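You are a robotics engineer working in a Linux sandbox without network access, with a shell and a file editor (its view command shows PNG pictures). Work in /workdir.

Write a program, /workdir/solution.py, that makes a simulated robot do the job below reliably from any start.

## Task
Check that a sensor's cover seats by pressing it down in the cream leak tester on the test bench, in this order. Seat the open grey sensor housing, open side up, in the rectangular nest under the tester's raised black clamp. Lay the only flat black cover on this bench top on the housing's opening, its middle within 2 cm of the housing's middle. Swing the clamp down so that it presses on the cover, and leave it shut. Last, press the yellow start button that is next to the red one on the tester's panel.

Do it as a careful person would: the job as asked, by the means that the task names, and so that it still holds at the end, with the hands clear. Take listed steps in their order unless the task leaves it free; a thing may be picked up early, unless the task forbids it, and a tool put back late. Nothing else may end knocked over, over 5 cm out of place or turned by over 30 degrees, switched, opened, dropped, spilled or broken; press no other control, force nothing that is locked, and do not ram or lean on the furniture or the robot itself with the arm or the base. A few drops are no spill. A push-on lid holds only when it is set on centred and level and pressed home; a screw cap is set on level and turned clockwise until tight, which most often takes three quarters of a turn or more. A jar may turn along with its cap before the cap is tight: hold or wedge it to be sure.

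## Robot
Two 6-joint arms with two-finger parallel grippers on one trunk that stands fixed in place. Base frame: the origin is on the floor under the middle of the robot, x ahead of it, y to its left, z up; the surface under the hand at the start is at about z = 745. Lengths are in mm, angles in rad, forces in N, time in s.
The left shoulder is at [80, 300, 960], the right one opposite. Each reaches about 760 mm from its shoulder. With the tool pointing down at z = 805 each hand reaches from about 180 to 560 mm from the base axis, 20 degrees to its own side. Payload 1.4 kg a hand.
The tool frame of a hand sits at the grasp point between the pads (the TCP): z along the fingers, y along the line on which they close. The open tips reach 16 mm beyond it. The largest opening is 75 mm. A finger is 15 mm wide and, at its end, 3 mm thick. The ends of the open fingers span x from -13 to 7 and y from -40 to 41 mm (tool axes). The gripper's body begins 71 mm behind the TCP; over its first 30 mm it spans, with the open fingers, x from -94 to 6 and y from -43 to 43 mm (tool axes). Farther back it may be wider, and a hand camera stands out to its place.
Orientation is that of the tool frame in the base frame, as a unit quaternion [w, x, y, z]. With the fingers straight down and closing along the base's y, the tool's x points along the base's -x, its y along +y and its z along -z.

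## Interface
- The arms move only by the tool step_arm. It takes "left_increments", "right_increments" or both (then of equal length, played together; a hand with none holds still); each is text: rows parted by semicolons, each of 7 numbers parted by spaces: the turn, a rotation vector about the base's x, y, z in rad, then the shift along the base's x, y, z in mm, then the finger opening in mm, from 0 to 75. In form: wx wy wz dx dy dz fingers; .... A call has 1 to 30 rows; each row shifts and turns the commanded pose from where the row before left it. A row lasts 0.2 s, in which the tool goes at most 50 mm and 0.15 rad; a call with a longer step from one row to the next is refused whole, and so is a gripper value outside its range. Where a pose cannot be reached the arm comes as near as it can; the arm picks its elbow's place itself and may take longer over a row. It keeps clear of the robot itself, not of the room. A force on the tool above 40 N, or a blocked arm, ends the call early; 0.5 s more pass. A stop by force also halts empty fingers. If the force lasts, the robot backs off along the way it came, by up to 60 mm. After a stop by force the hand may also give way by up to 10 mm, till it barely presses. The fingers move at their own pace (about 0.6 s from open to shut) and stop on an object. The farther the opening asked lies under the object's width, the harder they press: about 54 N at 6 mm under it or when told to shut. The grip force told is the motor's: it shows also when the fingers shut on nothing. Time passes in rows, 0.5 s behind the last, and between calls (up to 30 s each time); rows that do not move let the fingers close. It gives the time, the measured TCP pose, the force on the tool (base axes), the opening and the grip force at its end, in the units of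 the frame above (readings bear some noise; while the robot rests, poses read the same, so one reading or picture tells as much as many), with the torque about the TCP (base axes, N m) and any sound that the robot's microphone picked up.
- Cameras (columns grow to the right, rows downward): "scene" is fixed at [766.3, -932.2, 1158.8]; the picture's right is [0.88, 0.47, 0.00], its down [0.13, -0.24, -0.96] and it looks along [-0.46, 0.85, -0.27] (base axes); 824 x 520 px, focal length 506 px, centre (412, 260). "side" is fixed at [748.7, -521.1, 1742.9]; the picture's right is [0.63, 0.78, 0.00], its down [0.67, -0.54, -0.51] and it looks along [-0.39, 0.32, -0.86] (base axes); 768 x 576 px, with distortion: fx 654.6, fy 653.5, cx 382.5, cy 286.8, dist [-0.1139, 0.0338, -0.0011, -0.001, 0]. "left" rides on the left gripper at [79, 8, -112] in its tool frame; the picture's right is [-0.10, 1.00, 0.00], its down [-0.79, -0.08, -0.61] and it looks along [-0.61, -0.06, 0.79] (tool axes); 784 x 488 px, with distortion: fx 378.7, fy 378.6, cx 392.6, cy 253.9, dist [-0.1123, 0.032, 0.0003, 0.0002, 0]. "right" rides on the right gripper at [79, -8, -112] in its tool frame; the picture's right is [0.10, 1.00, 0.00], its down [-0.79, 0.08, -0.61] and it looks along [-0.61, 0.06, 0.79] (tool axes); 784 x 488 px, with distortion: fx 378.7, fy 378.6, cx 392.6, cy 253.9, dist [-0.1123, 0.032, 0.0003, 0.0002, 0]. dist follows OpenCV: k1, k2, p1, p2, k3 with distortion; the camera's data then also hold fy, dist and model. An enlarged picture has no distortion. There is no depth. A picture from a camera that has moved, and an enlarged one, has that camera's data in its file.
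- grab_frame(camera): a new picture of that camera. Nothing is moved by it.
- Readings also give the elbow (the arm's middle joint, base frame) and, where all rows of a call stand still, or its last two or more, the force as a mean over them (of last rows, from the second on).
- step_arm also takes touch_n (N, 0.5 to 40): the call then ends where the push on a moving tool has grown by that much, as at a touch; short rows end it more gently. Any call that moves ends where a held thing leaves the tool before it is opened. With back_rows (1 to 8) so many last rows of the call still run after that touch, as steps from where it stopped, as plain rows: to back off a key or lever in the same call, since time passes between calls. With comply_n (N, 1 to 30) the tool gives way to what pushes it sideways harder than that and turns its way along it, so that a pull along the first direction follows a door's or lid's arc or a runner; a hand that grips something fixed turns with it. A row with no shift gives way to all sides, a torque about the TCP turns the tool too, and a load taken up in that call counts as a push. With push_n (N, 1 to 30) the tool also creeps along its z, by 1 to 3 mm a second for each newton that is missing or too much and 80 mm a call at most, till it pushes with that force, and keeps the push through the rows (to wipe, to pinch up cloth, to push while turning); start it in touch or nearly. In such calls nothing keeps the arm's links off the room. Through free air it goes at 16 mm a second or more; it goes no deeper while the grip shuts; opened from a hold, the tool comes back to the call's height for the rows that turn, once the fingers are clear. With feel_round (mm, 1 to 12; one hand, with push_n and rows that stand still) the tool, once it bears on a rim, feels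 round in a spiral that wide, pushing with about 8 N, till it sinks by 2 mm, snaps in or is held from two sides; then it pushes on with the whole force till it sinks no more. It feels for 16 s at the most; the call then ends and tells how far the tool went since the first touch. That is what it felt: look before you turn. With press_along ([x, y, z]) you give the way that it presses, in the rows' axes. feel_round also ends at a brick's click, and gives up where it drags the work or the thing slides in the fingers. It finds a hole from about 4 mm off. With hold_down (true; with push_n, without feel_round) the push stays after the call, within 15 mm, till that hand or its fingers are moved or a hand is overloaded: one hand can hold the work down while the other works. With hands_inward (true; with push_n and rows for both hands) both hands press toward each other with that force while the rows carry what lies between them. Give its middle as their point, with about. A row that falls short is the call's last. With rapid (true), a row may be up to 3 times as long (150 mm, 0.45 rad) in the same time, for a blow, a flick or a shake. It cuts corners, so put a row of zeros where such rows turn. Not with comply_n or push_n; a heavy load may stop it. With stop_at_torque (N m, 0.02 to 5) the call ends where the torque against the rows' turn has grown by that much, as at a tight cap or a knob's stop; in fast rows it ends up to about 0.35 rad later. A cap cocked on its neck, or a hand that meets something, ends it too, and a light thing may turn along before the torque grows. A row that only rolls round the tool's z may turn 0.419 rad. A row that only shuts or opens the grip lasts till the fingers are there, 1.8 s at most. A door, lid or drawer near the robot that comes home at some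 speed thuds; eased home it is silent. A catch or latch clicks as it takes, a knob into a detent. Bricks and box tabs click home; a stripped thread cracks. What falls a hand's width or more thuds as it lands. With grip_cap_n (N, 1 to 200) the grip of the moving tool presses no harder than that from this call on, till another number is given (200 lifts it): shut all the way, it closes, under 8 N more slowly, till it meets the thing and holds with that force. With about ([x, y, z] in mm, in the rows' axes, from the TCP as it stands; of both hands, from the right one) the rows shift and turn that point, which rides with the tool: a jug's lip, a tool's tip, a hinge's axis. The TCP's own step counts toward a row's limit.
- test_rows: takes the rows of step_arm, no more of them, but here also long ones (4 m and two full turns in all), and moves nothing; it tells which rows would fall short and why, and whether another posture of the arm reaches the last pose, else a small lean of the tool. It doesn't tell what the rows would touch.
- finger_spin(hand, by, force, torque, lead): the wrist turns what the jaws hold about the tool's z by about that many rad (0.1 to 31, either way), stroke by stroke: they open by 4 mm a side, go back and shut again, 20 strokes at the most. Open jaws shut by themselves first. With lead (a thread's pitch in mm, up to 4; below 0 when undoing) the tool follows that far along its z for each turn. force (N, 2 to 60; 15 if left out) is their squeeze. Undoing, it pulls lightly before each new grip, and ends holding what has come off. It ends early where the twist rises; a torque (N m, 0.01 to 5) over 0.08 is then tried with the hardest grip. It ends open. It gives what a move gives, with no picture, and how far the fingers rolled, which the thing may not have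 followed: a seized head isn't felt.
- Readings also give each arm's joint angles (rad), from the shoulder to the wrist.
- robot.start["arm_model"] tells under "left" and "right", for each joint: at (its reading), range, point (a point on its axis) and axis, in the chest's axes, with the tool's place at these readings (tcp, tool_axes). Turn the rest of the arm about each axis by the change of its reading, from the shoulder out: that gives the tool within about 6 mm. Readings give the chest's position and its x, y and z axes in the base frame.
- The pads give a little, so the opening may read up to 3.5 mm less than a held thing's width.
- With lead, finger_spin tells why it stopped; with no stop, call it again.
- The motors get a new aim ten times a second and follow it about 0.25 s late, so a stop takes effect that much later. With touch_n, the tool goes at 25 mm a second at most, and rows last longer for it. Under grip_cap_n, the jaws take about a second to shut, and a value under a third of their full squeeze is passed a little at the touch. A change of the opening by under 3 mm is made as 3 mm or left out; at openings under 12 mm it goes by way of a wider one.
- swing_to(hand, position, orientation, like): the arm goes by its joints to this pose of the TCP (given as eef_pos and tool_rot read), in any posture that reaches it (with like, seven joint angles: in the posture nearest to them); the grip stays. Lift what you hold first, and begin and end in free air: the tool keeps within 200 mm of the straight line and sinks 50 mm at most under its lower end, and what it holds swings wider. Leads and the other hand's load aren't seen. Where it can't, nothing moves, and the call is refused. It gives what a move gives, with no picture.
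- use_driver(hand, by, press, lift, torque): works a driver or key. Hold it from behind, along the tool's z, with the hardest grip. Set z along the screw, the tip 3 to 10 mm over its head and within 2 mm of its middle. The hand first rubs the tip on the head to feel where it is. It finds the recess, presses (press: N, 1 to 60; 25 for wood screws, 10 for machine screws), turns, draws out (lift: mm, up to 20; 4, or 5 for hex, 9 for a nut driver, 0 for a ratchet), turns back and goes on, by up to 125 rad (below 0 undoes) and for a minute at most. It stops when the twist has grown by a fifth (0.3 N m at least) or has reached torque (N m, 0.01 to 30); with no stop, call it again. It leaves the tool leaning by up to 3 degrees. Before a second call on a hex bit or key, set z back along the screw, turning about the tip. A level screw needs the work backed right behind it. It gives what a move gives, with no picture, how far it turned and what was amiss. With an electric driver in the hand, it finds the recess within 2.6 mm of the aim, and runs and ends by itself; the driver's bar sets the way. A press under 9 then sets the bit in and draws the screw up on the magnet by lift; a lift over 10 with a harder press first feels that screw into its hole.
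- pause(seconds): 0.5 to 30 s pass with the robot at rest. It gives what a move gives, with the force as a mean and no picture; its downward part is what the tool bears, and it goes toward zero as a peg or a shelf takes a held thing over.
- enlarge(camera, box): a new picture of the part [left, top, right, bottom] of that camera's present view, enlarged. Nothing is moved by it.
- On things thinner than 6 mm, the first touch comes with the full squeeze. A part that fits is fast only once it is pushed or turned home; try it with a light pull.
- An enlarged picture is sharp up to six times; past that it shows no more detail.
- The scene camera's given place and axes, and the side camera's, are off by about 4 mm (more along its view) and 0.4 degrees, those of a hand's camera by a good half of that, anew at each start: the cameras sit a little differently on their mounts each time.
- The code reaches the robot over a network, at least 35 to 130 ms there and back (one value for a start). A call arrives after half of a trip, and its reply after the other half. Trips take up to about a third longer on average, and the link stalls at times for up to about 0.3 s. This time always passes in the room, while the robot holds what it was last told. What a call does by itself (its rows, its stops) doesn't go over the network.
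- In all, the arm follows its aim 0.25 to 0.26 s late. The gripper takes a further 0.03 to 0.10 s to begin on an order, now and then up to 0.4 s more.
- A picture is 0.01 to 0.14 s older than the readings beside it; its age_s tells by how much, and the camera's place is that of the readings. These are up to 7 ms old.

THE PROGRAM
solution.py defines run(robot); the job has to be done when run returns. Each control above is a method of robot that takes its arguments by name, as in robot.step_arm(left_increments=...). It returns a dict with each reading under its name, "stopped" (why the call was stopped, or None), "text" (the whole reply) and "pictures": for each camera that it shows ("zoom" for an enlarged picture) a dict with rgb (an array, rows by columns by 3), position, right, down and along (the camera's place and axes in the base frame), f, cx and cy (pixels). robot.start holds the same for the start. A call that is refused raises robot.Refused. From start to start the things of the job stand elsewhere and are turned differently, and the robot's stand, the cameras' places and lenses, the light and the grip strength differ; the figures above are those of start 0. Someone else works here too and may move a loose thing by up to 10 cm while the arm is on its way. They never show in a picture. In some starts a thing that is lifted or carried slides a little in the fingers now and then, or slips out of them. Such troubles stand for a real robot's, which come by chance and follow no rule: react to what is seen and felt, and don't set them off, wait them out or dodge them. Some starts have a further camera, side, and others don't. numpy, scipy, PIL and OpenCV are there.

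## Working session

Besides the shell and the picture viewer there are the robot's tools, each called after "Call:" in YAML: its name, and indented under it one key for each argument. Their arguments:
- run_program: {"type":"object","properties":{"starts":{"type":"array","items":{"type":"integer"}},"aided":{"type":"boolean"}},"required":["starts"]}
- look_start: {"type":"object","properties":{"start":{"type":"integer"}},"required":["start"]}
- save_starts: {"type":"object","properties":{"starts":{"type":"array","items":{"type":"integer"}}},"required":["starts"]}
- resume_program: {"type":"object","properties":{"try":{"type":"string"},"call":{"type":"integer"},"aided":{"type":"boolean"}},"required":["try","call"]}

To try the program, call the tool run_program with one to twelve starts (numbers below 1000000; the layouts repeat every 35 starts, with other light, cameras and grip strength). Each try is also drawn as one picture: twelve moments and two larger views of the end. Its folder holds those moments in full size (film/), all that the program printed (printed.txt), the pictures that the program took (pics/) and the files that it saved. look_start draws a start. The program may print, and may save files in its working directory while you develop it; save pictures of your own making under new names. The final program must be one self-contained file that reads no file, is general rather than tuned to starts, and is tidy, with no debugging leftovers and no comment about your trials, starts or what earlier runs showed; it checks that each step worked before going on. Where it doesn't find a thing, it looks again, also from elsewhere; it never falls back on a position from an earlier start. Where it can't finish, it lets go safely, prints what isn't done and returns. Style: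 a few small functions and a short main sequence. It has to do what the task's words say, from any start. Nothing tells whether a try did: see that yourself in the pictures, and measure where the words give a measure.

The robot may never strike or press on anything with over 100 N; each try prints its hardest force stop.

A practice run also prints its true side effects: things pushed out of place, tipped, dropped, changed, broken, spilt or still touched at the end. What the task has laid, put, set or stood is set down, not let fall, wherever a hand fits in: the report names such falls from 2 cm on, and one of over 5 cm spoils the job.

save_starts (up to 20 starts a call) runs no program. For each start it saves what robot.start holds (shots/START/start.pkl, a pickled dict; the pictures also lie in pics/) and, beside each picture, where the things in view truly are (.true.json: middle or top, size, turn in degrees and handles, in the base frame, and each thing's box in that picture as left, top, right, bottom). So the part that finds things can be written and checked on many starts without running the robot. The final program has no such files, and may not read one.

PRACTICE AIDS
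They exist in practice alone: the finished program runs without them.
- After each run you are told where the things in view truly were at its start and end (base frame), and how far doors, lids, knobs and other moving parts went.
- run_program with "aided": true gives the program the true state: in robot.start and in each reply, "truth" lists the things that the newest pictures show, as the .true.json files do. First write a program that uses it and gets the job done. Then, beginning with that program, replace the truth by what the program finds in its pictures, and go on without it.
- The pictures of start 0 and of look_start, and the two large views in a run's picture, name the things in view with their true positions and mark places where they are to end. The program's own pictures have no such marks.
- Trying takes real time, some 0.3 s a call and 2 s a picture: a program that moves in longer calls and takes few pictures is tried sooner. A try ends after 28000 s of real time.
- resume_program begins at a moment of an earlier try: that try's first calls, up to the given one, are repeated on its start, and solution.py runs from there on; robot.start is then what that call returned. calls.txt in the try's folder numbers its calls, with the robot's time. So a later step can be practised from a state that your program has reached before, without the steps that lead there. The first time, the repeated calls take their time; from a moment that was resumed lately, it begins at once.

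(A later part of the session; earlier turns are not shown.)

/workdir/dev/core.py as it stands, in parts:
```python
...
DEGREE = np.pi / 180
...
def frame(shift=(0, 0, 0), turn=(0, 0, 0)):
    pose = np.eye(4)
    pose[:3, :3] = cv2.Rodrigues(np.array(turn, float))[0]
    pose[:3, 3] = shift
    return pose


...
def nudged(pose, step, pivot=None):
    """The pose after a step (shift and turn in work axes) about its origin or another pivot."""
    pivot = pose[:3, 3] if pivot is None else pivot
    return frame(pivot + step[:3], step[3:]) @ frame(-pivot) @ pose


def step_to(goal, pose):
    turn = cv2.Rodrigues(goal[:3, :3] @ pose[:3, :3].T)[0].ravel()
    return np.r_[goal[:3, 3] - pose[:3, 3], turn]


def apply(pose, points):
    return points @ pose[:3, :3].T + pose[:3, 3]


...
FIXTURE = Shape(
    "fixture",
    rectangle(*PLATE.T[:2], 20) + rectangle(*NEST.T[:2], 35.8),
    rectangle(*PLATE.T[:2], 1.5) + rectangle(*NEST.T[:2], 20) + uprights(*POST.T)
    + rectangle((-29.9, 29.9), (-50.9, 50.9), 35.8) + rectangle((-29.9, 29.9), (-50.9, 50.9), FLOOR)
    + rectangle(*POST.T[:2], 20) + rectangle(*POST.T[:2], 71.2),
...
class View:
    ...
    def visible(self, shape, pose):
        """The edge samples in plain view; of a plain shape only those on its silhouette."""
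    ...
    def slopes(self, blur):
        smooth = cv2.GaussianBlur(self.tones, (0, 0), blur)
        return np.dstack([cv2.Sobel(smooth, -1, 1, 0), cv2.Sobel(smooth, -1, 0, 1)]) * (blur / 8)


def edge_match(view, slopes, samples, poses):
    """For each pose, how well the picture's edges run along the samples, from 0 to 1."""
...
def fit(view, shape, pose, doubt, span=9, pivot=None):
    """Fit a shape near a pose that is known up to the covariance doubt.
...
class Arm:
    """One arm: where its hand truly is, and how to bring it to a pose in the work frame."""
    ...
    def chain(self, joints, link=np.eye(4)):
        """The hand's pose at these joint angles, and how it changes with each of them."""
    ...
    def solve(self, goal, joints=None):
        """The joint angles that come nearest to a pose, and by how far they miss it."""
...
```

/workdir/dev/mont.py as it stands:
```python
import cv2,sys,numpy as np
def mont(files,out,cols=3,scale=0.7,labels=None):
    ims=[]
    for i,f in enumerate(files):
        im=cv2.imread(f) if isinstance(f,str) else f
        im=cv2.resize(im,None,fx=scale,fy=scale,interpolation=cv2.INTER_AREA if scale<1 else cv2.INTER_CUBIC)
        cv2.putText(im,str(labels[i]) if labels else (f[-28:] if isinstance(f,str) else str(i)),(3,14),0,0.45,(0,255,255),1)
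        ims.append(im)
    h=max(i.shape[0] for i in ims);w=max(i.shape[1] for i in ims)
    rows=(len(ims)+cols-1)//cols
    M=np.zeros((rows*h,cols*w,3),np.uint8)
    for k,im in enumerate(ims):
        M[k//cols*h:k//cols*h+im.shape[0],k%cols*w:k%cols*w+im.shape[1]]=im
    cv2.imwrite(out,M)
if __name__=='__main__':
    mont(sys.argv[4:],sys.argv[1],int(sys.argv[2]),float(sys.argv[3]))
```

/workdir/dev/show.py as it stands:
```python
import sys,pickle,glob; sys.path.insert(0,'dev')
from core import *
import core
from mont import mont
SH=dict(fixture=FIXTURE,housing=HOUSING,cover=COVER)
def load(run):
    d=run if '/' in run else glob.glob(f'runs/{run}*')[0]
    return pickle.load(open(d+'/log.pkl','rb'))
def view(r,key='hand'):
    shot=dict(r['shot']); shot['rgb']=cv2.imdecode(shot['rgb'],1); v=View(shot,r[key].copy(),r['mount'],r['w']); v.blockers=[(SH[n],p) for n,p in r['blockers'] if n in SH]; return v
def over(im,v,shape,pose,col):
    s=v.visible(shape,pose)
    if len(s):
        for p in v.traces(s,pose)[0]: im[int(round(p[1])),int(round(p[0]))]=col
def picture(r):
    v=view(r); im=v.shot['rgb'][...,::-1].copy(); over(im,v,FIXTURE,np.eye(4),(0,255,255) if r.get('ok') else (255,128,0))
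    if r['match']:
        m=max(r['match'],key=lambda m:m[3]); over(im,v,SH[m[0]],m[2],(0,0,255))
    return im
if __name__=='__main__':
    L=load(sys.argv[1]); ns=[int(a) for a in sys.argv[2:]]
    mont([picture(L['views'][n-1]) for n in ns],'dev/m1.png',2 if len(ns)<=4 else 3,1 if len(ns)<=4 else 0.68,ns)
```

```bash
cd /workdir && cat > dev/rob.py <<'E'
import sys,time; sys.path.insert(0,'dev')
from show import *
from scipy.spatial.transform import Rotation
np.set_printoptions(precision=1,suppress=True,linewidth=190,sign=' ',floatmode='fixed')
def frames(steps,pivot):
    T=np.tile(np.eye(4),(len(steps),1,1)); T[:,:3,:3]=Rotation.from_rotvec(steps[:,3:]).as_matrix(); T[:,:3,3]=pivot+steps[:,:3]-T[:,:3,:3]@pivot; return T
def sift(view,shape,pose,doubt,pivot,count=3,n=6000,seed=0):
    samples=view.visible(shape,pose)
    if len(samples)<20: return []
    samples=samples[np.linspace(0,len(samples)-1,min(100,len(samples))).astype(int)]
    rng=np.random.default_rng(seed); root=np.linalg.cholesky(doubt)
    steps=rng.normal(size=(n,6))@root.T; keep=24
    sc=edge_match(view,view.slopes(4),samples,frames(steps,pivot)@pose)
    steps=steps[np.argsort(-sc)[:keep]]
    for blur,size in ((3,.25),(3,.15),(2,.1),(2,.06)):
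        tr=steps[:,None]+np.r_[np.zeros((1,6)),rng.normal(size=(79,6))@root.T*size]
        sc=edge_match(view,view.slopes(blur),samples,frames(tr.reshape(-1,6),pivot)@pose).reshape(keep,-1)
        steps=tr[np.arange(keep),sc.argmax(1)]; best=sc.max(1)
    return steps[np.argsort(-best)[:count]]
def refine(view,shape,pose,doubt,pivot,step):
    old=core.coarse_step; core.coarse_step=lambda *a:step
    r=core.fit(view,shape,pose,doubt,9,pivot); core.coarse_step=old; return r
def robust(v,doubt=np.diag([12,12,9,1.5*DEGREE,1.5*DEGREE,2*DEGREE])**2):
    piv=v.hand[:3,3].copy(); I=np.eye(4)
    rs=[refine(v,FIXTURE,I,doubt*4,piv,s) for s in sift(v,FIXTURE,I,doubt,piv,5)]
    if not rs: return None,None,0,[]
    step,left,q=max(rs,key=lambda r:r[2]); hand=inv(nudged(I,step,piv))@v.hand
    v2=view_like(v,hand); step,left,q=refine(v2,FIXTURE,I,doubt*4,hand[:3,3],np.zeros(6)); hand=inv(nudged(I,step,hand[:3,3]))@hand
    return hand,left,q,[r[2] for r in rs]
def view_like(v,hand):
    import copy; w=copy.copy(v); w.hand=hand; return w
if __name__=='__main__':
    for run in sys.argv[1:]:
        L=load(run); out=[]
        for r in L['views']:
            v=view(r); v.blockers=v.blockers or [(FIXTURE,np.eye(4))]; t=time.time()
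            hand,left,q,qs=robust(v)
            if hand is None: print(run,r['n'],'none'); continue
            s=step_to(hand,v.hand); n=len(view_like(v,hand).visible(FIXTURE,np.eye(4)))
            print(run,r['n'],r['side'][0],v.hand[:3,3],'q %.2f'%q,n,np.array(qs)*100,'corr',s[:3],s[3:]/DEGREE,'sd',np.sqrt(np.diag(left))[:3],'%.1fs'%(time.time()-t))
            out.append(dict(n=r['n'],side=r['side'],hand=hand,left=left,q=q,joints=r['joints'],vis=n))
        pickle.dump(out,open(f'dev/rob_{run}.pkl','wb'))
E
python3 dev/rob.py 012_start12 011_start12
```

```text
012_start12 1 none
012_start12 2 none
012_start12 3 r [-245.0 -229.4  277.8] q 0.91 360 [ 90.3  90.3  90.3  90.6  90.3] corr [ 1.1 -0.7  0.2] [ 0.1  0.2  0.1] sd [ 1.7  1.7  2.6] 0.4s
012_start12 4 r [-233.2  -59.9  284.1] q 0.84 496 [ 84.3  84.3  84.1  84.3  84.5] corr [  2.8 -12.1   6.4] [-1.3  0.2  0.1] sd [ 0.8  2.7  1.7] 0.4s
012_start12 5 r [-204.1   -1.0  185.6] q 0.83 519 [ 82.7  82.7  82.8  82.5  82.4] corr [  5.3 -13.8   7.7] [-1.6  0.2 -0.1] sd [ 0.4  1.3  1.1] 0.4s
012_start12 6 r [-141.0    1.7  125.7] q 0.84 425 [ 83.5  83.8  83.8  84.0  84.0] corr [ 7.2 -9.0 13.9] [-1.6  0.1  0.2] sd [ 0.3  1.4  0.7] 0.4s
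012_start12 7 r [-100.1    0.6  103.5] q 0.70 423 [ 70.2  70.4  69.0  71.6  69.7] corr [ 1.7 -6.0 13.7] [-1.3  1.0  0.1] sd [ 0.3  0.4  0.5] 0.4s
012_start12 8 r [-51.2   0.1 102.3] q 0.81 419 [ 81.9  81.6  81.4  81.6  82.1] corr [ 2.7 -4.9 15.8] [-1.0  0.8  0.2] sd [ 0.2  0.3  0.3] 0.4s
012_start12 9 r [-102.0   -1.5  102.3] q 0.74 427 [ 73.3  72.8  72.8  72.6  72.8] corr [ 3.2 -7.3 12.3] [-1.4  0.8 -0.2] sd [ 0.2  0.4  0.4] 0.4s
012_start12 10 r [-129.0   79.8  105.7] q 0.83 407 [ 83.3  83.3  83.3  83.8  83.1] corr [  7.8 -10.5  15.5] [-1.7  0.5 -0.4] sd [ 0.4  0.5  0.7] 0.4s
012_start12 11 r [-149.3 -120.2  114.6] q 0.74 319 [ 73.7  74.0  73.7  74.0  73.7] corr [ 5.3 -5.4 10.7] [-0.9 -0.0  0.1] sd [ 0.7  0.5  1.6] 0.4s
012_start12 12 r [-89.1  -1.6 106.2] q 0.87 408 [ 87.3  86.8  87.3  87.3  87.3] corr [ 10.3 -10.2  17.5] [-1.3  0.2 -0.1] sd [ 0.3  0.3  0.4] 0.4s
012_start12 13 r [-51.6   0.8 100.3] q 0.79 433 [ 79.2  79.4  79.7  79.4  79.4] corr [10.3 -5.4 16.6] [-1.0 -0.2  0.2] sd [ 0.2  0.3  0.3] 0.4s
012_start12 14 r [ -92.3 -140.4  104.3] q 0.59 297 [ 58.4  53.1  57.6  53.6  58.6] corr [13.0 -8.9 19.5] [ 0.4  2.6  1.6] sd [ 0.9  0.8  1.3] 0.3s
012_start12 15 r [-132.4  -62.2  115.0] q 0.84 476 [ 84.2  83.4  84.0  84.0  84.0] corr [  5.4 -10.9  10.6] [-0.9  0.5  0.0] sd [ 0.3  0.5  0.7] 0.4s
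012_start12 16 r [-109.1   -0.1  162.9] q 0.87 532 [ 87.2  87.2  87.6  87.2  87.4] corr [  3.4 -13.6   6.4] [-1.4  0.5 -0.2] sd [ 0.3  0.7  0.4] 0.4s
012_start12 17 r [-70.0  -0.5 212.6] q 0.92 253 [ 92.9  92.5  92.1  92.9  93.3] corr [  3.5 -13.6   4.5] [-1.2  0.8  0.1] sd [ 0.7  1.1  0.7] 0.3s
012_start12 18 r [-149.9   -0.8  211.2] q 0.82 450 [ 81.6  82.4  82.7  82.2  82.4] corr [  4.3 -14.6   1.2] [-1.6  0.3 -0.1] sd [ 0.5  1.0  0.6] 0.4s
012_start12 19 r [-253.4  -99.7  186.7] q 0.88 557 [ 87.6  87.8  87.6  87.8  88.0] corr [  4.7 -10.3  -0.9] [-0.9  0.3  0.1] sd [ 0.8  1.0  1.5] 0.4s
012_start12 20 r [-255.7   61.3  183.4] q 0.83 511 [ 82.2  82.8  82.4  82.4  82.8] corr [  7.6 -19.0   6.5] [-1.7 -0.2  0.0] sd [ 0.7  1.4  1.2] 0.4s
012_start12 21 r [-232.8  -58.4  284.2] q 0.87 504 [ 86.5  86.5  86.9  86.7  86.5] corr [ 1.8 -9.6  6.4] [-1.5  0.2  0.1] sd [ 0.8  2.7  1.7] 0.4s
012_start12 22 l [-233.8  262.2  284.5] q 0.89 498 [ 89.0  89.6  89.9  89.3  89.4] corr [ 0.2 -0.7  8.0] [ 0.2 -4.7 -0.5] sd [ 1.5  1.8  2.6] 0.4s
012_start12 23 l [-199.4  202.7  186.4] q 0.76 546 [ 76.3  76.1  76.1  76.3  78.0] corr [ 1.3  0.3  7.8] [-0.4 -4.7 -0.6] sd [ 0.9  1.1  2.0] 0.4s
012_start12 24 l [-152.7  200.8  127.1] q 0.71 345 [ 58.5  71.9  71.7  71.4  71.6] corr [ 0.6 -5.4  5.6] [ 0.1 -5.1 -1.0] sd [ 0.9  0.9  1.9] 0.3s
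012_start12 25 l [-149.5  162.0  125.4] q 0.68 295 [ 67.3  67.9  67.7  63.4  68.4] corr [-0.6 -1.3  0.2] [-1.1 -4.9 -2.0] sd [ 0.6  1.1  1.3] 0.3s
012_start12 26 l [-201.1  119.8  163.8] q 0.88 428 [ 88.3  88.5  88.5  88.1  88.3] corr [-4.7 -8.4  7.8] [-0.1 -4.1 -0.7] sd [ 0.6  1.2  1.3] 0.4s
012_start12 27 l [-233.5  260.9  286.2] q 0.85 502 [ 83.5  86.5  86.3  85.9  74.1] corr [ 0.3 -0.6  7.4] [ 0.0 -4.8 -1.0] sd [ 1.5  1.7  2.6] 0.4s
011_start12 1 r [-258.4  -69.1  272.3] q 0.87 509 [ 86.4  86.4  86.4  86.4  86.6] corr [ 17.1   6.6  11.6] [-0.8  3.8 -0.6] sd [ 0.8  2.5  1.8] 0.4s
011_start12 2 l [-75.7 252.7 105.6] q 0.30 159 [ 0.0  0.0  0.0  0.0  0.0] corr [-5.7  0.1 12.4] [ 1.8  0.6  0.5] sd [ 13.0   2.8   4.8] 0.3s
011_start12 3 l [-77.8 253.1 169.9] q 0.77 226 [ 76.5  68.4  75.7  76.1  75.7] corr [ 19.1  17.0   0.9] [-0.2 -4.0 -2.2] sd [ 1.6  1.4  2.3] 0.3s
011_start12 4 r [-109.1  225.1   93.2] q 0.88 135 [ 73.1  72.6  72.3  71.7  83.8] corr [ 27.7 -34.6  -5.8] [ 6.8  2.4  0.8] sd [ 11.9   0.6   3.5] 0.3s
011_start12 5 r [-122.9  210.4   78.0] q 0.68 220 [ 69.7  68.2  70.6  66.4  70.1] corr [ -0.7 -19.9  27.2] [ 6.4  1.1  0.4] sd [ 0.7  0.7  0.9] 0.3s
011_start12 6 none
011_start12 7 l [-100.3  347.5  170.9] q 0.00 59 [ 0.0  0.0  0.0  0.0  0.0] corr [ 0.0  0.0  0.0] [ 0.0  0.0  0.0] sd [ 24.0  24.0  18.0] 0.2s
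011_start12 8 l [-107.5  310.3  100.3] q 0.00 74 [ 0.0  0.0  0.0  0.0  0.0] corr [ 0.0  0.0  0.0] [ 0.0  0.0  0.0] sd [ 24.0  24.0  18.0] 0.2s
011_start12 9 none
011_start12 10 none
011_start12 11 none
011_start12 12 l [-148.9  105.1   71.6] q 0.86 209 [ 78.4  78.4  74.4  78.4  76.9] corr [ 16.1   4.4   8.7] [ 0.6 -4.5 -1.5] sd [ 0.3  0.5  0.8] 0.3s
011_start12 13 l [-148.4  103.8   31.8] q 0.88 174 [ 89.0  88.4  89.5  89.5  89.5] corr [ 16.8   5.1   7.8] [ 0.1 -5.3 -1.9] sd [ 0.3  0.5  0.9] 0.3s
011_start12 14 l [-146.7  103.0   20.8] q 0.92 154 [ 92.2  92.9  92.9  92.9  92.9] corr [ 16.2   5.4   7.3] [ 0.3 -4.9 -1.9] sd [ 0.4  0.4  0.8] 0.3s
011_start12 15 l [-146.7  103.4   95.5] q 0.87 256 [ 79.8  78.2  78.7  86.7  65.6] corr [ 16.1   4.8   8.7] [ 0.2 -4.2 -1.8] sd [ 0.2  0.6  0.8] 0.3s
011_start12 16 r [-215.0  -47.8  304.5] q 0.85 559 [ 85.0  85.2  85.0  85.0  84.8] corr [ 4.3  2.7  6.6] [-0.5  1.2 -0.1] sd [ 0.9  2.4  1.5] 0.4s
011_start12 17 r [-124.1  115.2  100.2] q 0.73 186 [ 72.0  72.6  72.6  71.0  73.4] corr [14.5 -3.5 20.2] [-0.3  2.4  0.1] sd [ 0.4  0.7  1.0] 0.3s
011_start12 18 r [-141.9  114.6   30.8] q 0.88 112 [ 79.8  81.4  82.3   0.0  81.4] corr [16.7 -2.3 13.7] [-0.9  1.8  0.2] sd [ 0.2  0.5  1.1] 0.3s
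011_start12 19 r [-141.6  114.7   25.2] q 0.00 71 [ 0.0  0.0  0.0  0.0  0.0] corr [ 0.0  0.0  0.0] [ 0.0  0.0  0.0] sd [ 24.0  24.0  18.0] 0.2s
011_start12 20 r [-142.8  109.2   20.0] q 0.00 70 [ 0.0  0.0  0.0  0.0  0.0] corr [ 0.0  0.0  0.0] [ 0.0  0.0  0.0] sd [ 24.0  24.0  18.0] 0.2s
011_start12 21 r [-81.1  -1.0  72.4] q 0.78 304 [ 78.9  82.9  79.2  79.9  79.1] corr [  5.7   6.6  11.5] [ 0.0  1.4  0.1] sd [ 0.2  0.3  0.4] 0.4s
011_start12 22 r [-0.0  3.3 65.9] q 0.69 272 [ 74.2  75.0  75.5  76.0  75.0] corr [  5.6   8.2  13.6] [ 0.4  1.7  0.4] sd [ 0.2  0.2  0.2] 0.4s
011_start12 23 r [-8.6 -0.7 66.8] q 0.72 265 [ 76.4  75.1  75.5  75.1  75.9] corr [  6.0   8.0  14.3] [ 0.5  1.6  0.4] sd [ 0.2  0.2  0.2] 0.4s
011_start12 24 r [-7.6 -0.4 67.0] q 0.70 264 [ 74.2  74.2  74.8  74.8  74.8] corr [  5.7   8.5  14.1] [ 0.4  1.6  0.3] sd [ 0.2  0.2  0.2] 0.4s
011_start12 25 r [-6.8  0.4 68.0] q 0.71 263 [ 75.5  74.7  75.5  74.7  74.2] corr [  5.0   7.8  13.0] [ 0.3  1.7  0.2] sd [ 0.2  0.2  0.2] 0.4s
011_start12 26 r [-7.6  0.3 68.0] q 0.69 264 [ 75.9  76.8  76.5  76.4  76.1] corr [  6.1   8.1  12.8] [ 0.4  1.6  0.3] sd [ 0.2  0.2  0.2] 0.4s
011_start12 27 r [-13.6   2.7  63.5] q 0.65 386 [ 64.5  64.8  64.0  65.0  65.0] corr [  7.2   5.5  14.4] [ 0.4  1.4  0.1] sd [ 0.2  0.2  0.2] 0.4s
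011_start12 28 r [-234.6  -59.0  292.5] q 0.79 549 [ 79.6  79.2  79.4  79.4  79.6] corr [ 0.7  2.7  2.1] [-0.4  0.3 -0.2] sd [ 0.8  2.5  1.6] 0.4s
011_start12 29 r [-38.3   9.5 141.4] q 0.73 336 [ 71.3  71.9  71.9  68.4  69.3] corr [  5.6   3.1  13.0] [-0.2  0.3  0.1] sd [ 0.5  0.5  0.3] 0.4s
011_start12 30 r [   3.1   31.3  219.8] q 0.74 238 [ 73.5  73.1  73.1  73.1  73.1] corr [ 0.3 -1.2  1.0] [ 0.2  0.2  0.3] sd [ 1.4  1.3  0.7] 0.3s
011_start12 31 r [-57.2 -13.9 126.9] q 0.72 379 [ 71.5  70.2  71.5  71.2  71.5] corr [ 8.5  5.2  7.6] [ 0.2 -0.7  0.0] sd [ 0.3  0.3  0.3] 0.4s
011_start12 32 r [-21.0  -9.8  84.5] q 0.62 376 [ 61.2  62.0  61.7  57.6  59.7] corr [ 8.0  5.8  8.9] [ 0.1  0.1  0.0] sd [ 0.2  0.2  0.2] 0.4s
011_start12 33 r [-42.2  -6.9 154.1] q 0.72 338 [ 70.7  71.0  70.7  66.3  71.8] corr [ 6.7  0.1  6.6] [ 0.8 -0.5 -0.1] sd [ 0.5  0.5  0.4] 0.4s
011_start12 34 r [-28.0   4.2 129.3] q 0.63 341 [ 63.9  63.9  63.6  63.9  64.2] corr [ 7.3 -0.4  7.6] [ 0.8 -0.4 -0.1] sd [ 0.4  0.4  0.3] 0.4s
011_start12 35 r [-11.3   8.3  82.5] q 0.59 343 [ 61.0  59.2  61.3  60.0  61.0] corr [-0.6  2.6  1.1] [-0.8  1.8  0.2] sd [ 0.2  0.2  0.2] 0.4s
011_start12 36 r [-11.4  17.7 183.7] q 0.72 267 [ 71.2  70.8  70.0  70.0  69.7] corr [-0.1  0.4  0.8] [-0.2 -0.0 -0.1] sd [ 0.9  0.9  0.5] 0.3s
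```

```bash
cd /workdir && python3 dev/rob.py 012_start1 012_start2 012_start3 | awk '{print $1,$2,$3}' ORS=' ' | head -c 100; cat > dev/efit.py <<'E'
import sys,time,json; sys.path.insert(0,'dev')
from show import *
from scipy.optimize import least_squares
np.set_printoptions(precision=1,suppress=True,linewidth=190,sign=' ',floatmode='fixed')
def arm(L,side):
    st=dict(L['start']); st['pictures']={side:dict(position=[0,0,0],right=[1,0,0],down=[0,1,0],along=[0,0,1])}
    return Arm(type('R',(),dict(start=st)),side)
def torques(a,q):
    pose,slope=a.chain(q); 
    com=apply(pose,np.array([-20,0,-110.]))
    r=com-pose[:3,3]
    t=np.array([-(slope[:3,j]+np.cross(slope[3:,j],r))[2] for j in range(6)])
    return t/300
for run in sys.argv[2:]:
  s=int(run.split('start')[1])
  N=np.array([t for t in json.load(open(f'shots/{s}/pics/000_scene.true.json'))['things'] if 'nest' in t['name']][0]['top'])-[0,0,30]
  L=load(run); D=pickle.load(open(f'dev/rob_{run}.pkl','rb'))
  for side in ('right','left'):
    a=arm(L,side); V=[d for d in D if d['side']==side and d['q']>0.68 and d['vis']>200]
    if len(V)<4: continue
    for mode in sys.argv[1].split(','):
      def res(x,show=False):
        r=list(x/np.array([3]*6+([1.5]*3+[.25]*3 if 'm' in mode else [1e-3]*6)+([1.5]*6 if 's' in mode else [1e-3]*6))); E=[]
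        for v in V:
            q=v['joints']+(x[:6]+x[12:18]*torques(a,v['joints']))*DEGREE
            p=frame(-N)@a.chain(q)[0]@frame(x[6:9],x[9:12]*DEGREE)
            e=step_to(v['hand'],p); C=v['left']+np.diag([1,1,1,.2*DEGREE,.2*DEGREE,.2*DEGREE])**2
            r+=list(np.linalg.solve(np.linalg.cholesky(C),e)); E.append(e*[1,1,1,1/DEGREE,1/DEGREE,1/DEGREE])
            if show and 'v' in mode: print('     ',v['n'],v['hand'][:3,3],E[-1])
        if show: print(run,side,mode,len(V),'off',x[:6],'mount',x[6:12],'sag',x[12:],'rms',np.sqrt((np.array(E)**2).mean(0)).round(2))
        return np.array(r)
      o=least_squares(res,np.zeros(18),loss='soft_l1'); res(o.x,True)
E
python3 dev/efit.py o,m,ms 012_start12 012_start1 012_start2 012_start3
```

```text
012_start1 1 r 012_start1 2 r 012_start1 3 r 012_start1 4 r 012_start1 5 r 012_start1 6 r 012_start1012_start12 right o 18 off [-1.7  3.5 -4.7  6.2 -0.3 -1.5] mount [-0.0 -0.0 -0.0  0.0  0.0  0.0] sag [ 0.0 -0.0  0.0  0.0  0.0 -0.0] rms [ 3.3  4.3  5.5  0.4  0.3  0.3]
012_start12 right m 18 off [-1.6  3.8 -4.8  5.9 -0.4 -1.5] mount [-0.4 -2.4 -1.9  0.2  0.1  0.0] sag [ 0.0 -0.0  0.0  0.0  0.0 -0.0] rms [ 2.3  4.0  6.1  0.5  0.3  0.3]
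012_start12 right ms 18 off [-1.5  6.4 -8.0  6.4 -0.5 -1.3] mount [-0.6 -2.6 -1.2  0.1 -0.4  0.0] sag [ 0.0 -1.9  3.2 -1.1 -0.6 -0.1] rms [ 1.7  3.8  3.5  0.6  0.5  0.3]
012_start12 left o 5 off [ 1.9 -3.5  3.6 -4.0  2.7  0.7] mount [ 0.0  0.0 -0.0 -0.0 -0.0 -0.0] sag [-0.0  0.0 -0.0 -0.0 -0.0  0.0] rms [ 2.0  2.2  3.7  0.4  0.3  0.2]
012_start12 left m 5 off [ 2.0 -1.9  1.4 -2.8  2.5  0.8] mount [ 4.9  0.7 -0.6 -0.2 -0.6 -0.0] sag [ 0.0  0.0 -0.0 -0.0 -0.0 -0.0] rms [ 1.2  1.6  2.5  0.2  0.3  0.2]
012_start12 left ms 5 off [ 2.0 -4.6  1.9 -3.2  2.5  0.8] mount [ 3.4  0.6 -0.4 -0.3 -0.1 -0.0] sag [ 0.0  1.8  0.3  0.1 -0.2 -0.0] rms [ 1.2  1.7  1.4  0.2  0.3  0.2]
012_start1 right o 19 off [-0.6  3.4 -3.6  4.6  1.0 -4.5] mount [-0.0 -0.0  0.0  0.0  0.0  0.0] sag [-0.0 -0.0  0.0  0.0 -0.0  0.0] rms [ 2.4  4.9  7.3  0.5  0.5  0.3]
012_start1 right m 19 off [-0.4  3.3 -3.7  4.7  0.9 -4.3] mount [-0.6 -1.6  0.6  0.0  0.2  0.0] sag [-0.0 -0.0  0.0  0.0  0.0  0.0] rms [ 2.0  4.5  7.6  0.5  0.6  0.3]
012_start1 right ms 19 off [-0.3  5.4 -7.5  4.9  1.0 -4.1] mount [-1.1 -1.8  1.0 -0.1 -0.4  0.0] sag [-0.0 -2.0  4.7 -4.7 -2.1 -0.0] rms [ 2.2  4.2  4.3  0.5  0.7  0.3]
012_start1 left o 5 off [-0.9  0.5 -0.1  0.3 -0.0  1.5] mount [-0.0  0.0  0.0 -0.0 -0.0 -0.0] sag [-0.0  0.0  0.0  0.0  0.0 -0.0] rms [ 1.2  1.4  2.2  0.7  0.2  0.2]
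012_start1 left m 5 off [-0.7  0.5 -0.1  0.4 -0.3  1.6] mount [-0.7  2.6  0.2 -0.3 -0.1 -0.0] sag [ 0.0  0.0  0.0  0.0  0.0 -0.0] rms [ 0.8  0.6  2.1  0.6  0.1  0.2]
012_start1 left ms 5 off [-0.7  0.1 -1.4  0.4 -0.2  1.6] mount [-0.8  2.2  0.2 -0.2 -0.1 -0.0] sag [ 0.0  0.4  1.6  1.2  0.2 -0.0] rms [ 0.6  0.5  2.0  0.6  0.1  0.2]
012_start2 right o 19 off [-0.5  2.5 -2.8  3.4  1.7  0.3] mount [-0.0 -0.0  0.0  0.0 -0.0  0.0] sag [ 0.0 -0.0  0.0  0.0  0.0  0.0] rms [ 1.8  3.1  4.8  0.5  0.4  0.2]
012_start2 right m 19 off [-0.5  2.2 -2.6  3.5  1.5  0.3] mount [-2.4 -0.0  0.7  0.2 -0.2  0.0] sag [ 0.0 -0.0  0.0  0.0  0.0  0.0] rms [ 1.4  2.8  5.0  0.4  0.3  0.2]
012_start2 right ms 19 off [-0.4  3.8 -5.0  3.6  1.4  0.4] mount [-2.6  0.0  1.0  0.2 -0.6  0.0] sag [-0.0 -1.4  2.9 -2.4 -0.7  0.0] rms [ 1.5  2.6  2.8  0.4  0.4  0.2]
012_start2 left o 4 off [-0.5 -0.4  0.1  0.8  0.5  2.2] mount [-0.0  0.0 -0.0 -0.0 -0.0 -0.0] sag [ 0.0  0.0 -0.0 -0.0  0.0  0.0] rms [ 0.9  0.9  1.0  0.2  0.0  0.1]
012_start2 left m 4 off [-0.4 -0.2 -0.1  0.9  0.4  2.3] mount [-0.2  1.2 -0.5 -0.1 -0.2 -0.0] sag [ 0.0  0.0 -0.0 -0.0  0.0 -0.0] rms [ 0.5  0.8  0.8  0.1  0.0  0.1]
012_start2 left ms 4 off [-0.3 -0.9  0.1  0.9  0.5  2.4] mount [-0.5  1.0 -0.4  0.0 -0.1 -0.0] sag [ 0.0  0.6 -0.0 -0.1  0.1 -0.0] rms [ 0.6  0.8  0.5  0.1  0.1  0.1]
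012_start3 right o 19 off [ 1.1 -2.5  2.9 -3.2  1.3 -0.9] mount [ 0.0  0.0 -0.0 -0.0 -0.0 -0.0] sag [-0.0  0.0 -0.0 -0.0 -0.0  0.0] rms [ 1.2  2.8  3.4  0.4  0.4  0.3]
012_start3 right m 19 off [ 1.1 -2.2  2.8 -3.3  1.2 -0.9] mount [ 0.5 -0.0 -1.4 -0.0 -0.3 -0.0] sag [ 0.0  0.0 -0.0 -0.0 -0.0  0.0] rms [ 1.4  2.5  3.2  0.4  0.4  0.3]
012_start3 right ms 19 off [ 1.1 -3.9  4.7 -3.1  1.3 -0.9] mount [ 0.7  0.2  0.1  0.0 -0.0 -0.0] sag [-0.0  1.2 -2.5  3.8 -0.3  0.0] rms [ 1.0  2.6  1.8  0.4  0.4  0.3]
012_start3 left o 5 off [ 1.9 -2.4  3.0 -3.6  1.9  2.5] mount [ 0.0  0.0 -0.0 -0.0 -0.0 -0.0] sag [-0.0  0.0 -0.0 -0.0 -0.0 -0.0] rms [ 4.2  5.1  7.1  2.5  1.2  0.7]
012_start3 left m 5 off [ 1.7 -1.7  2.0 -3.0  1.4  2.4] mount [ 1.8  1.2 -0.1 -0.2 -0.5 -0.0] sag [ 0.0  0.0 -0.0 -0.0 -0.0 -0.0] rms [ 4.3  4.8  6.7  2.4  1.2  0.7]
012_start3 left ms 5 off [ 1.9 -4.0  2.5 -3.2  1.8  2.5] mount [ 0.5  0.6  0.2 -0.0 -0.0 -0.0] sag [ 0.0  1.5  0.1 -0.1 -0.2 -0.0] rms [ 4.4  4.8  5.9  2.6  1.0  0.7]
```

```bash
cd /workdir && cat > dev/eraw.py <<'E'
import sys,time,json; sys.path.insert(0,'dev')
from show import *
np.set_printoptions(precision=1,suppress=True,linewidth=190,sign=' ',floatmode='fixed')
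def arm(L,side):
    st=dict(L['start']); st['pictures']={side:dict(position=[0,0,0],right=[1,0,0],down=[0,1,0],along=[0,0,1])}
    return Arm(type('R',(),dict(start=st)),side)
for run in sys.argv[1:]:
  s=int(run.split('start')[1])
  N=np.array([t for t in json.load(open(f'shots/{s}/pics/000_scene.true.json'))['things'] if 'nest' in t['name']][0]['top'])-[0,0,30]
  L=load(run); D=pickle.load(open(f'dev/rob_{run}.pkl','rb'))
  for side in ('right',):
    a=arm(L,side); V=[d for d in D if d['side']==side and d['q']>0.68 and d['vis']>200]
    for v in V:
        p=frame(-N)@a.chain(v['joints'])[0]; e=step_to(v['hand'],p); Rz=frame(turn=(0,0,v['joints'][0]))[:3,:3]
        J=a.chain(v['joints'])[1]
        print('%2d'%v['n'],' '.join('%4.0f'%x for x in v['joints']/DEGREE),'| plane',' '.join('%5.1f'%x for x in np.r_[e[:3]@Rz,e[3:]@Rz/DEGREE]),'| tool',' '.join('%5.1f'%x for x in np.r_[e[:3]@p[:3,:3],e[3:]@p[:3,:3]/DEGREE]),'| dq',' '.join('%5.1f'%x for x in np.linalg.solve(J,e)/DEGREE))
E
python3 dev/eraw.py 012_start12 012_start1 012_start3
```

```text
 3   -7   -8  100   76   89   -7 | plane   0.2  -1.1  -3.8   0.9   4.6  -0.0 | tool   0.7  -1.1   3.7  -1.4   4.5   0.3 | dq  -0.8   4.1  -2.8   3.3  -1.0  -0.6
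 4   29   -0   91   75   97   28 | plane  -5.3 -12.0  -0.6   0.1   5.1  -0.0 | tool  -1.1 -13.1   0.7   2.3   4.5  -0.5 | dq  -2.5   3.5  -3.8   5.1  -0.7  -2.4
 5   36   11  101   54   98   35 | plane  -7.1 -14.5  -2.6  -0.1   5.3  -0.3 | tool  -1.9 -16.0   2.7   3.1   4.2  -0.5 | dq  -2.4   3.2  -3.7   5.5  -0.5  -2.1
 6   28   36   79   61   91   28 | plane  -4.0 -11.8   0.9  -0.3   5.1  -0.1 | tool  -2.2 -12.3  -0.9   2.7   4.3  -0.1 | dq  -1.5   4.2  -6.5   7.4   0.2  -1.4
 7   23   32   90   53   91  112 | plane  -6.2  -7.0  -2.0   0.2   5.7  -0.2 | tool  -8.8  -3.3   1.6   5.4  -2.0   0.1 | dq  -1.1   3.6  -6.1   8.2  -0.3  -0.9
 8   20   42   74   59   91  110 | plane  -5.9  -6.5  -2.1   0.3   5.4  -0.0 | tool  -8.2  -3.5   1.7   5.2  -1.5  -0.0 | dq  -1.0   4.0  -7.1   8.5  -0.4  -0.9
 9   23   32   91   53   91  112 | plane  -5.3  -8.8  -3.2   0.1   5.6  -0.5 | tool -10.2  -1.8   3.0   5.2  -2.1   0.4 | dq  -1.3   3.7  -5.9   7.7  -0.1  -0.7
10   34   42   73   61   91   78 | plane  -6.4 -13.7  -0.7   0.0   5.6  -0.6 | tool -12.1  -9.1   0.4   5.5   1.1   0.5 | dq  -1.7   4.1  -7.1   8.6  -0.1  -1.1
11   17   25   99   52   91  -23 | plane  -1.3  -7.3   0.1   0.1   4.6  -0.2 | tool   4.0  -6.2  -0.0  -1.9   4.2   0.1 | dq  -1.2   3.9  -5.3   6.0  -0.1  -1.0
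12   32   43   71   62   91  -58 | plane  -4.3 -14.6   1.1   0.1   5.1  -0.3 | tool  14.6  -4.3  -1.2  -4.4   2.7   0.3 | dq  -1.9   4.4  -7.8   8.5  -0.2  -1.5
13   30   54   52   69   91  -60 | plane  -3.2 -10.6  -1.7   0.1   4.6  -0.0 | tool  10.8  -2.4   1.6  -4.0   2.2  -0.0 | dq  -1.3   5.6  -9.9   8.8  -0.2  -1.2
15   22   24  100   42   91    2 | plane  -3.9 -12.7  -2.3   0.4   5.1  -0.1 | tool   3.9 -12.8   1.6  -0.2   5.1   0.1 | dq  -2.1   3.7  -5.1   6.4  -0.9  -1.8
16   32   16  102   32  106   28 | plane  -7.3 -13.9  -9.7   0.1   5.4  -0.1 | tool   4.2 -15.8   8.5   2.4   4.6  -1.4 | dq  -2.2   2.9  -3.4   5.3  -1.1  -1.8
17   32   11  103   21  113   24 | plane  -4.5 -14.1 -14.0   0.4   5.5   0.3 | tool   7.7 -14.6  11.8   1.6   4.8  -2.1 | dq  -2.4   2.9  -3.2   5.1  -2.2  -1.8
18   40   -2  119   22  118   30 | plane  -6.2 -14.2 -13.1  -0.0   5.4   0.1 | tool   6.6 -15.3  11.7   2.4   4.1  -2.6 | dq  -2.7   2.6  -2.0   3.7  -1.8  -2.3
19   25  -17  130   43   93    4 | plane  -3.1 -11.5  -6.1   0.3   4.9   0.1 | tool   4.5 -11.6   4.8   0.0   4.9  -0.2 | dq  -3.2   4.1  -2.6   3.3  -1.7  -2.9
20   52   10  102   57  110   71 | plane -14.0 -17.4  -4.2  -0.0   5.3  -0.1 | tool -10.1 -18.9   7.4   4.8   1.6  -1.7 | dq  -3.0   1.6  -1.5   4.2  -0.5  -3.0
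21   30   -1   92   74   97   29 | plane  -5.0  -9.4  -0.6  -0.2   5.2  -0.0 | tool  -0.1 -10.6   0.5   2.6   4.5  -0.7 | dq  -1.8   3.7  -4.0   5.3  -0.3  -1.8
 1   31    2   91   78   96   31 | plane  -8.4 -17.6   0.4  -0.9   4.4   4.3 | tool  -1.9 -19.4  -0.0   2.1   3.4  -4.8 | dq  -2.9   2.2  -2.4   3.9  -0.4  -7.2
 2   18  -20  109   76   94   22 | plane  -2.7  -4.8  -4.7  -2.4   4.4   3.5 | tool   1.8  -5.6   4.2   2.8   3.3  -4.3 | dq   0.6   3.2  -1.4   2.3   1.5  -3.4
 3   28   -7  122   51   96   32 | plane  -6.0 -15.5  -4.6  -1.5   4.2   4.0 | tool  -2.1 -16.4   4.7   2.4   2.9  -4.6 | dq  -2.6   2.7  -1.6   2.4  -0.1  -6.7
 4   19   17  109   50   90   24 | plane  -3.8 -10.8   0.9  -0.9   4.1   4.5 | tool  -1.0 -11.4  -1.3   2.2   3.6  -4.5 | dq  -1.0   3.1  -4.0   5.1   0.4  -5.6
 5   12   16  116   44   89  107 | plane  -5.6   1.4   2.1  -1.4   5.7   3.9 | tool  -0.1  -5.6  -2.5   5.2  -2.7  -3.9 | dq   0.7   3.5  -6.2   8.4   1.2  -3.3
 6   10   26  103   48   89  104 | plane  -5.8   0.7  -2.5  -1.0   4.1   4.2 | tool  -0.8  -6.0   2.1   3.8  -1.7  -4.2 | dq   0.3   2.8  -4.3   5.6   0.8  -4.0
 7   12   16  116   44   89  107 | plane  -5.6   0.5   1.3  -1.4   5.4   3.6 | tool  -1.1  -5.4  -1.6   4.8  -2.7  -3.6 | dq   0.6   3.3  -5.7   7.8   1.2  -3.2
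 8   26   24  105   48   89   76 | plane  -5.6  -8.0  -3.7  -2.1   4.4   3.3 | tool  -6.4  -7.6   3.2   4.7  -0.7  -3.4 | dq  -0.3   3.2  -4.2   5.4   1.8  -3.7
 9    5   10  122   45   90  -31 | plane   0.1  -2.1  -1.9  -1.5   3.3   3.7 | tool   1.1  -1.8   1.9  -0.6   3.5  -3.8 | dq   0.8   3.0  -2.6   3.0   1.3  -3.1
10   25   24  103   48   89  -60 | plane   2.1 -11.0   2.3  -1.7   4.7   3.7 | tool   8.4  -7.3  -2.3  -3.4   3.6  -3.7 | dq  -0.8   3.8  -5.8   6.7   1.4  -4.6
11   22   32   92   52   89  -64 | plane   2.5  -7.1  -0.1  -1.5   4.4   3.7 | tool   5.2  -5.4   0.2  -3.4   3.1  -3.7 | dq  -0.3   4.0  -6.0   6.5   1.2  -4.1
12    3   15  116   44   90  -83 | plane   3.1  -1.6   1.3  -0.6   4.9   4.0 | tool   1.2  -3.4  -1.1  -4.8   1.0  -4.0 | dq  -0.0   3.9  -5.5   6.6   0.3  -4.1
13   11    8  123   36   88   -4 | plane  -2.0  -8.8  -2.7  -1.5   4.4   3.6 | tool   3.3  -8.7   1.9   0.3   4.6  -3.7 | dq  -0.8   3.7  -3.8   4.7   0.5  -4.6
14   23   -2  125   27  103   25 | plane  -4.5  -9.9  -9.7  -2.7   5.2   2.8 | tool   4.5 -11.1   8.2   2.6   3.5  -4.8 | dq  -0.9   3.4  -2.4   3.2   0.4  -4.7
15   24   -8  126   17  109   21 | plane  -2.3  -9.5 -14.5  -3.1   5.9   2.1 | tool   8.9  -9.9  11.3   2.2   3.9  -5.4 | dq  -1.0   3.6  -2.2   3.0   0.0  -4.6
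16   34  -23  137   23  116   29 | plane  -3.9 -12.7 -14.5  -3.1   6.4   2.1 | tool   7.3 -13.0  12.8   2.8   3.2  -6.1 | dq  -2.1   3.7  -1.0   1.1  -0.5  -5.8
17   18  -35  142   41   94    8 | plane  -1.4  -9.4 -11.2  -2.6   4.7   3.2 | tool   6.0  -9.7   9.3   1.1   4.3  -4.4 | dq  -1.7   4.5  -0.8   0.6  -0.4  -5.6
18   51   -8  121   57  110   74 | plane -10.1 -15.1  -5.6  -2.0   6.1   3.2 | tool  -9.3 -14.0   8.7   4.7  -0.1  -5.4 | dq  -2.4   2.8  -1.6   2.7   1.0  -6.2
19   18  -19  107   76   94   23 | plane  -2.4  -4.5  -6.2  -2.5   4.4   3.5 | tool   2.2  -5.3   5.6   2.8   3.2  -4.3 | dq   0.7   3.1  -1.1   2.1   1.6  -3.3
 1   32    2   91   78   96   31 | plane  -1.4   0.9   0.9  -1.3  -3.3   1.9 | tool   1.5   0.1  -1.2  -1.0  -3.5  -1.7 | dq   1.0  -3.3   3.3  -3.3   1.1  -1.1
 2   23   -5  100   74   97   24 | plane   0.5   5.8   1.8  -1.8  -3.0   1.5 | tool   1.6   5.4  -2.3   0.0  -3.5  -1.5 | dq   2.5  -2.6   2.0  -2.3   1.9   0.6
 3   31    7  111   52   98   32 | plane   0.2   0.7   1.2  -1.3  -3.1   1.8 | tool  -0.0   0.7  -1.2  -0.9  -3.4  -1.6 | dq   0.9  -2.9   3.0  -3.4   1.2  -1.1
 4   24   32   93   56   92   26 | plane  -0.4   2.2  -1.0  -1.2  -3.3   2.4 | tool   1.4   1.8   0.9  -0.4  -3.6  -2.3 | dq   1.1  -3.0   4.3  -4.7   1.2  -1.4
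 5   18   30  101   50   92  109 | plane   0.0   5.6   3.5  -1.5  -2.9   1.9 | tool   5.2  -1.8  -3.7  -3.3  -0.5  -1.8 | dq   1.5  -2.5   3.0  -3.4   1.6  -0.4
 6   16   40   85   56   92  108 | plane  -2.4   4.0   4.3  -0.2  -2.7   2.6 | tool   3.0  -3.5  -4.4  -2.7   0.7  -2.5 | dq   0.5  -2.9   4.1  -3.9   0.2  -2.0
 7   18   30  100   50   92  110 | plane   0.0   4.3   3.4  -1.3  -2.7   1.6 | tool   3.9  -1.4  -3.5  -3.0  -0.3  -1.5 | dq   1.2  -2.4   2.8  -3.2   1.3  -0.4
 8   30   37   89   54   92   77 | plane  -0.6   3.5  -0.5  -1.6  -3.2   1.7 | tool   3.6   0.2   0.4  -2.8  -2.3  -1.6 | dq   1.2  -2.8   4.5  -4.9   1.6  -0.5
 9   11   24  108   49   92  -27 | plane   0.4   2.0  -2.3  -1.4  -4.1   1.9 | tool  -1.3   1.6   2.2   3.1  -3.1  -1.7 | dq   1.2  -3.4   5.0  -5.7   1.4  -0.7
10   29   39   87   56   92  -59 | plane   3.5   2.5   2.8  -1.3  -2.8   1.6 | tool  -3.9  -1.8  -2.9   3.1  -0.3  -1.5 | dq   1.0  -2.2   3.0  -3.6   1.3  -0.6
11   27   47   73   61   92  -62 | plane   3.2   5.2   2.6  -1.5  -2.9   1.8 | tool  -6.0  -0.4  -2.9   3.3  -0.1  -1.7 | dq   1.3  -2.7   4.2  -4.4   1.5  -0.5
12   10   30  101   50   92  -78 | plane   0.7   1.4   3.6  -0.5  -2.8   2.1 | tool  -1.4  -0.4  -3.7   3.0  -0.1  -2.0 | dq   0.5  -2.9   3.6  -3.6   0.5  -1.7
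13   17   22  109   40   91   -2 | plane  -0.2   0.1   2.3  -1.3  -2.7   1.6 | tool  -0.2   0.1  -2.3   1.1  -2.7  -1.7 | dq   0.7  -2.5   3.0  -3.2   1.1  -1.0
14   27   12  113   28  105   26 | plane  -0.9   3.1   5.9  -1.7  -2.5   1.2 | tool  -1.0   2.2  -6.2  -0.3  -3.0  -1.1 | dq   1.2  -2.5   2.7  -2.8   1.6  -0.8
15   28    7  115   18  111   23 | plane  -1.5   3.8   8.4  -1.8  -2.0   0.5 | tool  -3.6   2.6  -8.2  -0.0  -2.7  -0.7 | dq   1.3  -2.1   1.8  -1.9   1.9  -0.6
16   35   -7  128   21  115   28 | plane  -0.4   5.1   9.2  -2.0  -2.0   0.6 | tool  -4.1   3.9  -8.9  -0.2  -2.8  -0.7 | dq   2.0  -2.1   1.0  -1.0   2.4  -0.2
17   15  -21  136   45   90   -3 | plane   0.5  -0.1   4.0  -1.4  -3.1   1.5 | tool  -1.9  -0.2  -3.6   0.9  -3.1  -1.9 | dq   1.0  -3.3   1.6  -1.4   1.1  -0.9
18   50    5  114   54  111   70 | plane   5.1   8.1   2.9  -1.9  -2.2   1.4 | tool   4.6   7.4  -5.0  -1.9  -2.6  -0.7 | dq   2.7  -1.0   0.7  -1.5   2.1   1.1
19   23   -5  100   74   96   24 | plane   0.9   5.6   1.5  -1.8  -2.9   1.4 | tool   1.2   5.4  -1.9   0.1  -3.5  -1.3 | dq   2.5  -2.5   1.9  -2.3   1.9   0.8
```

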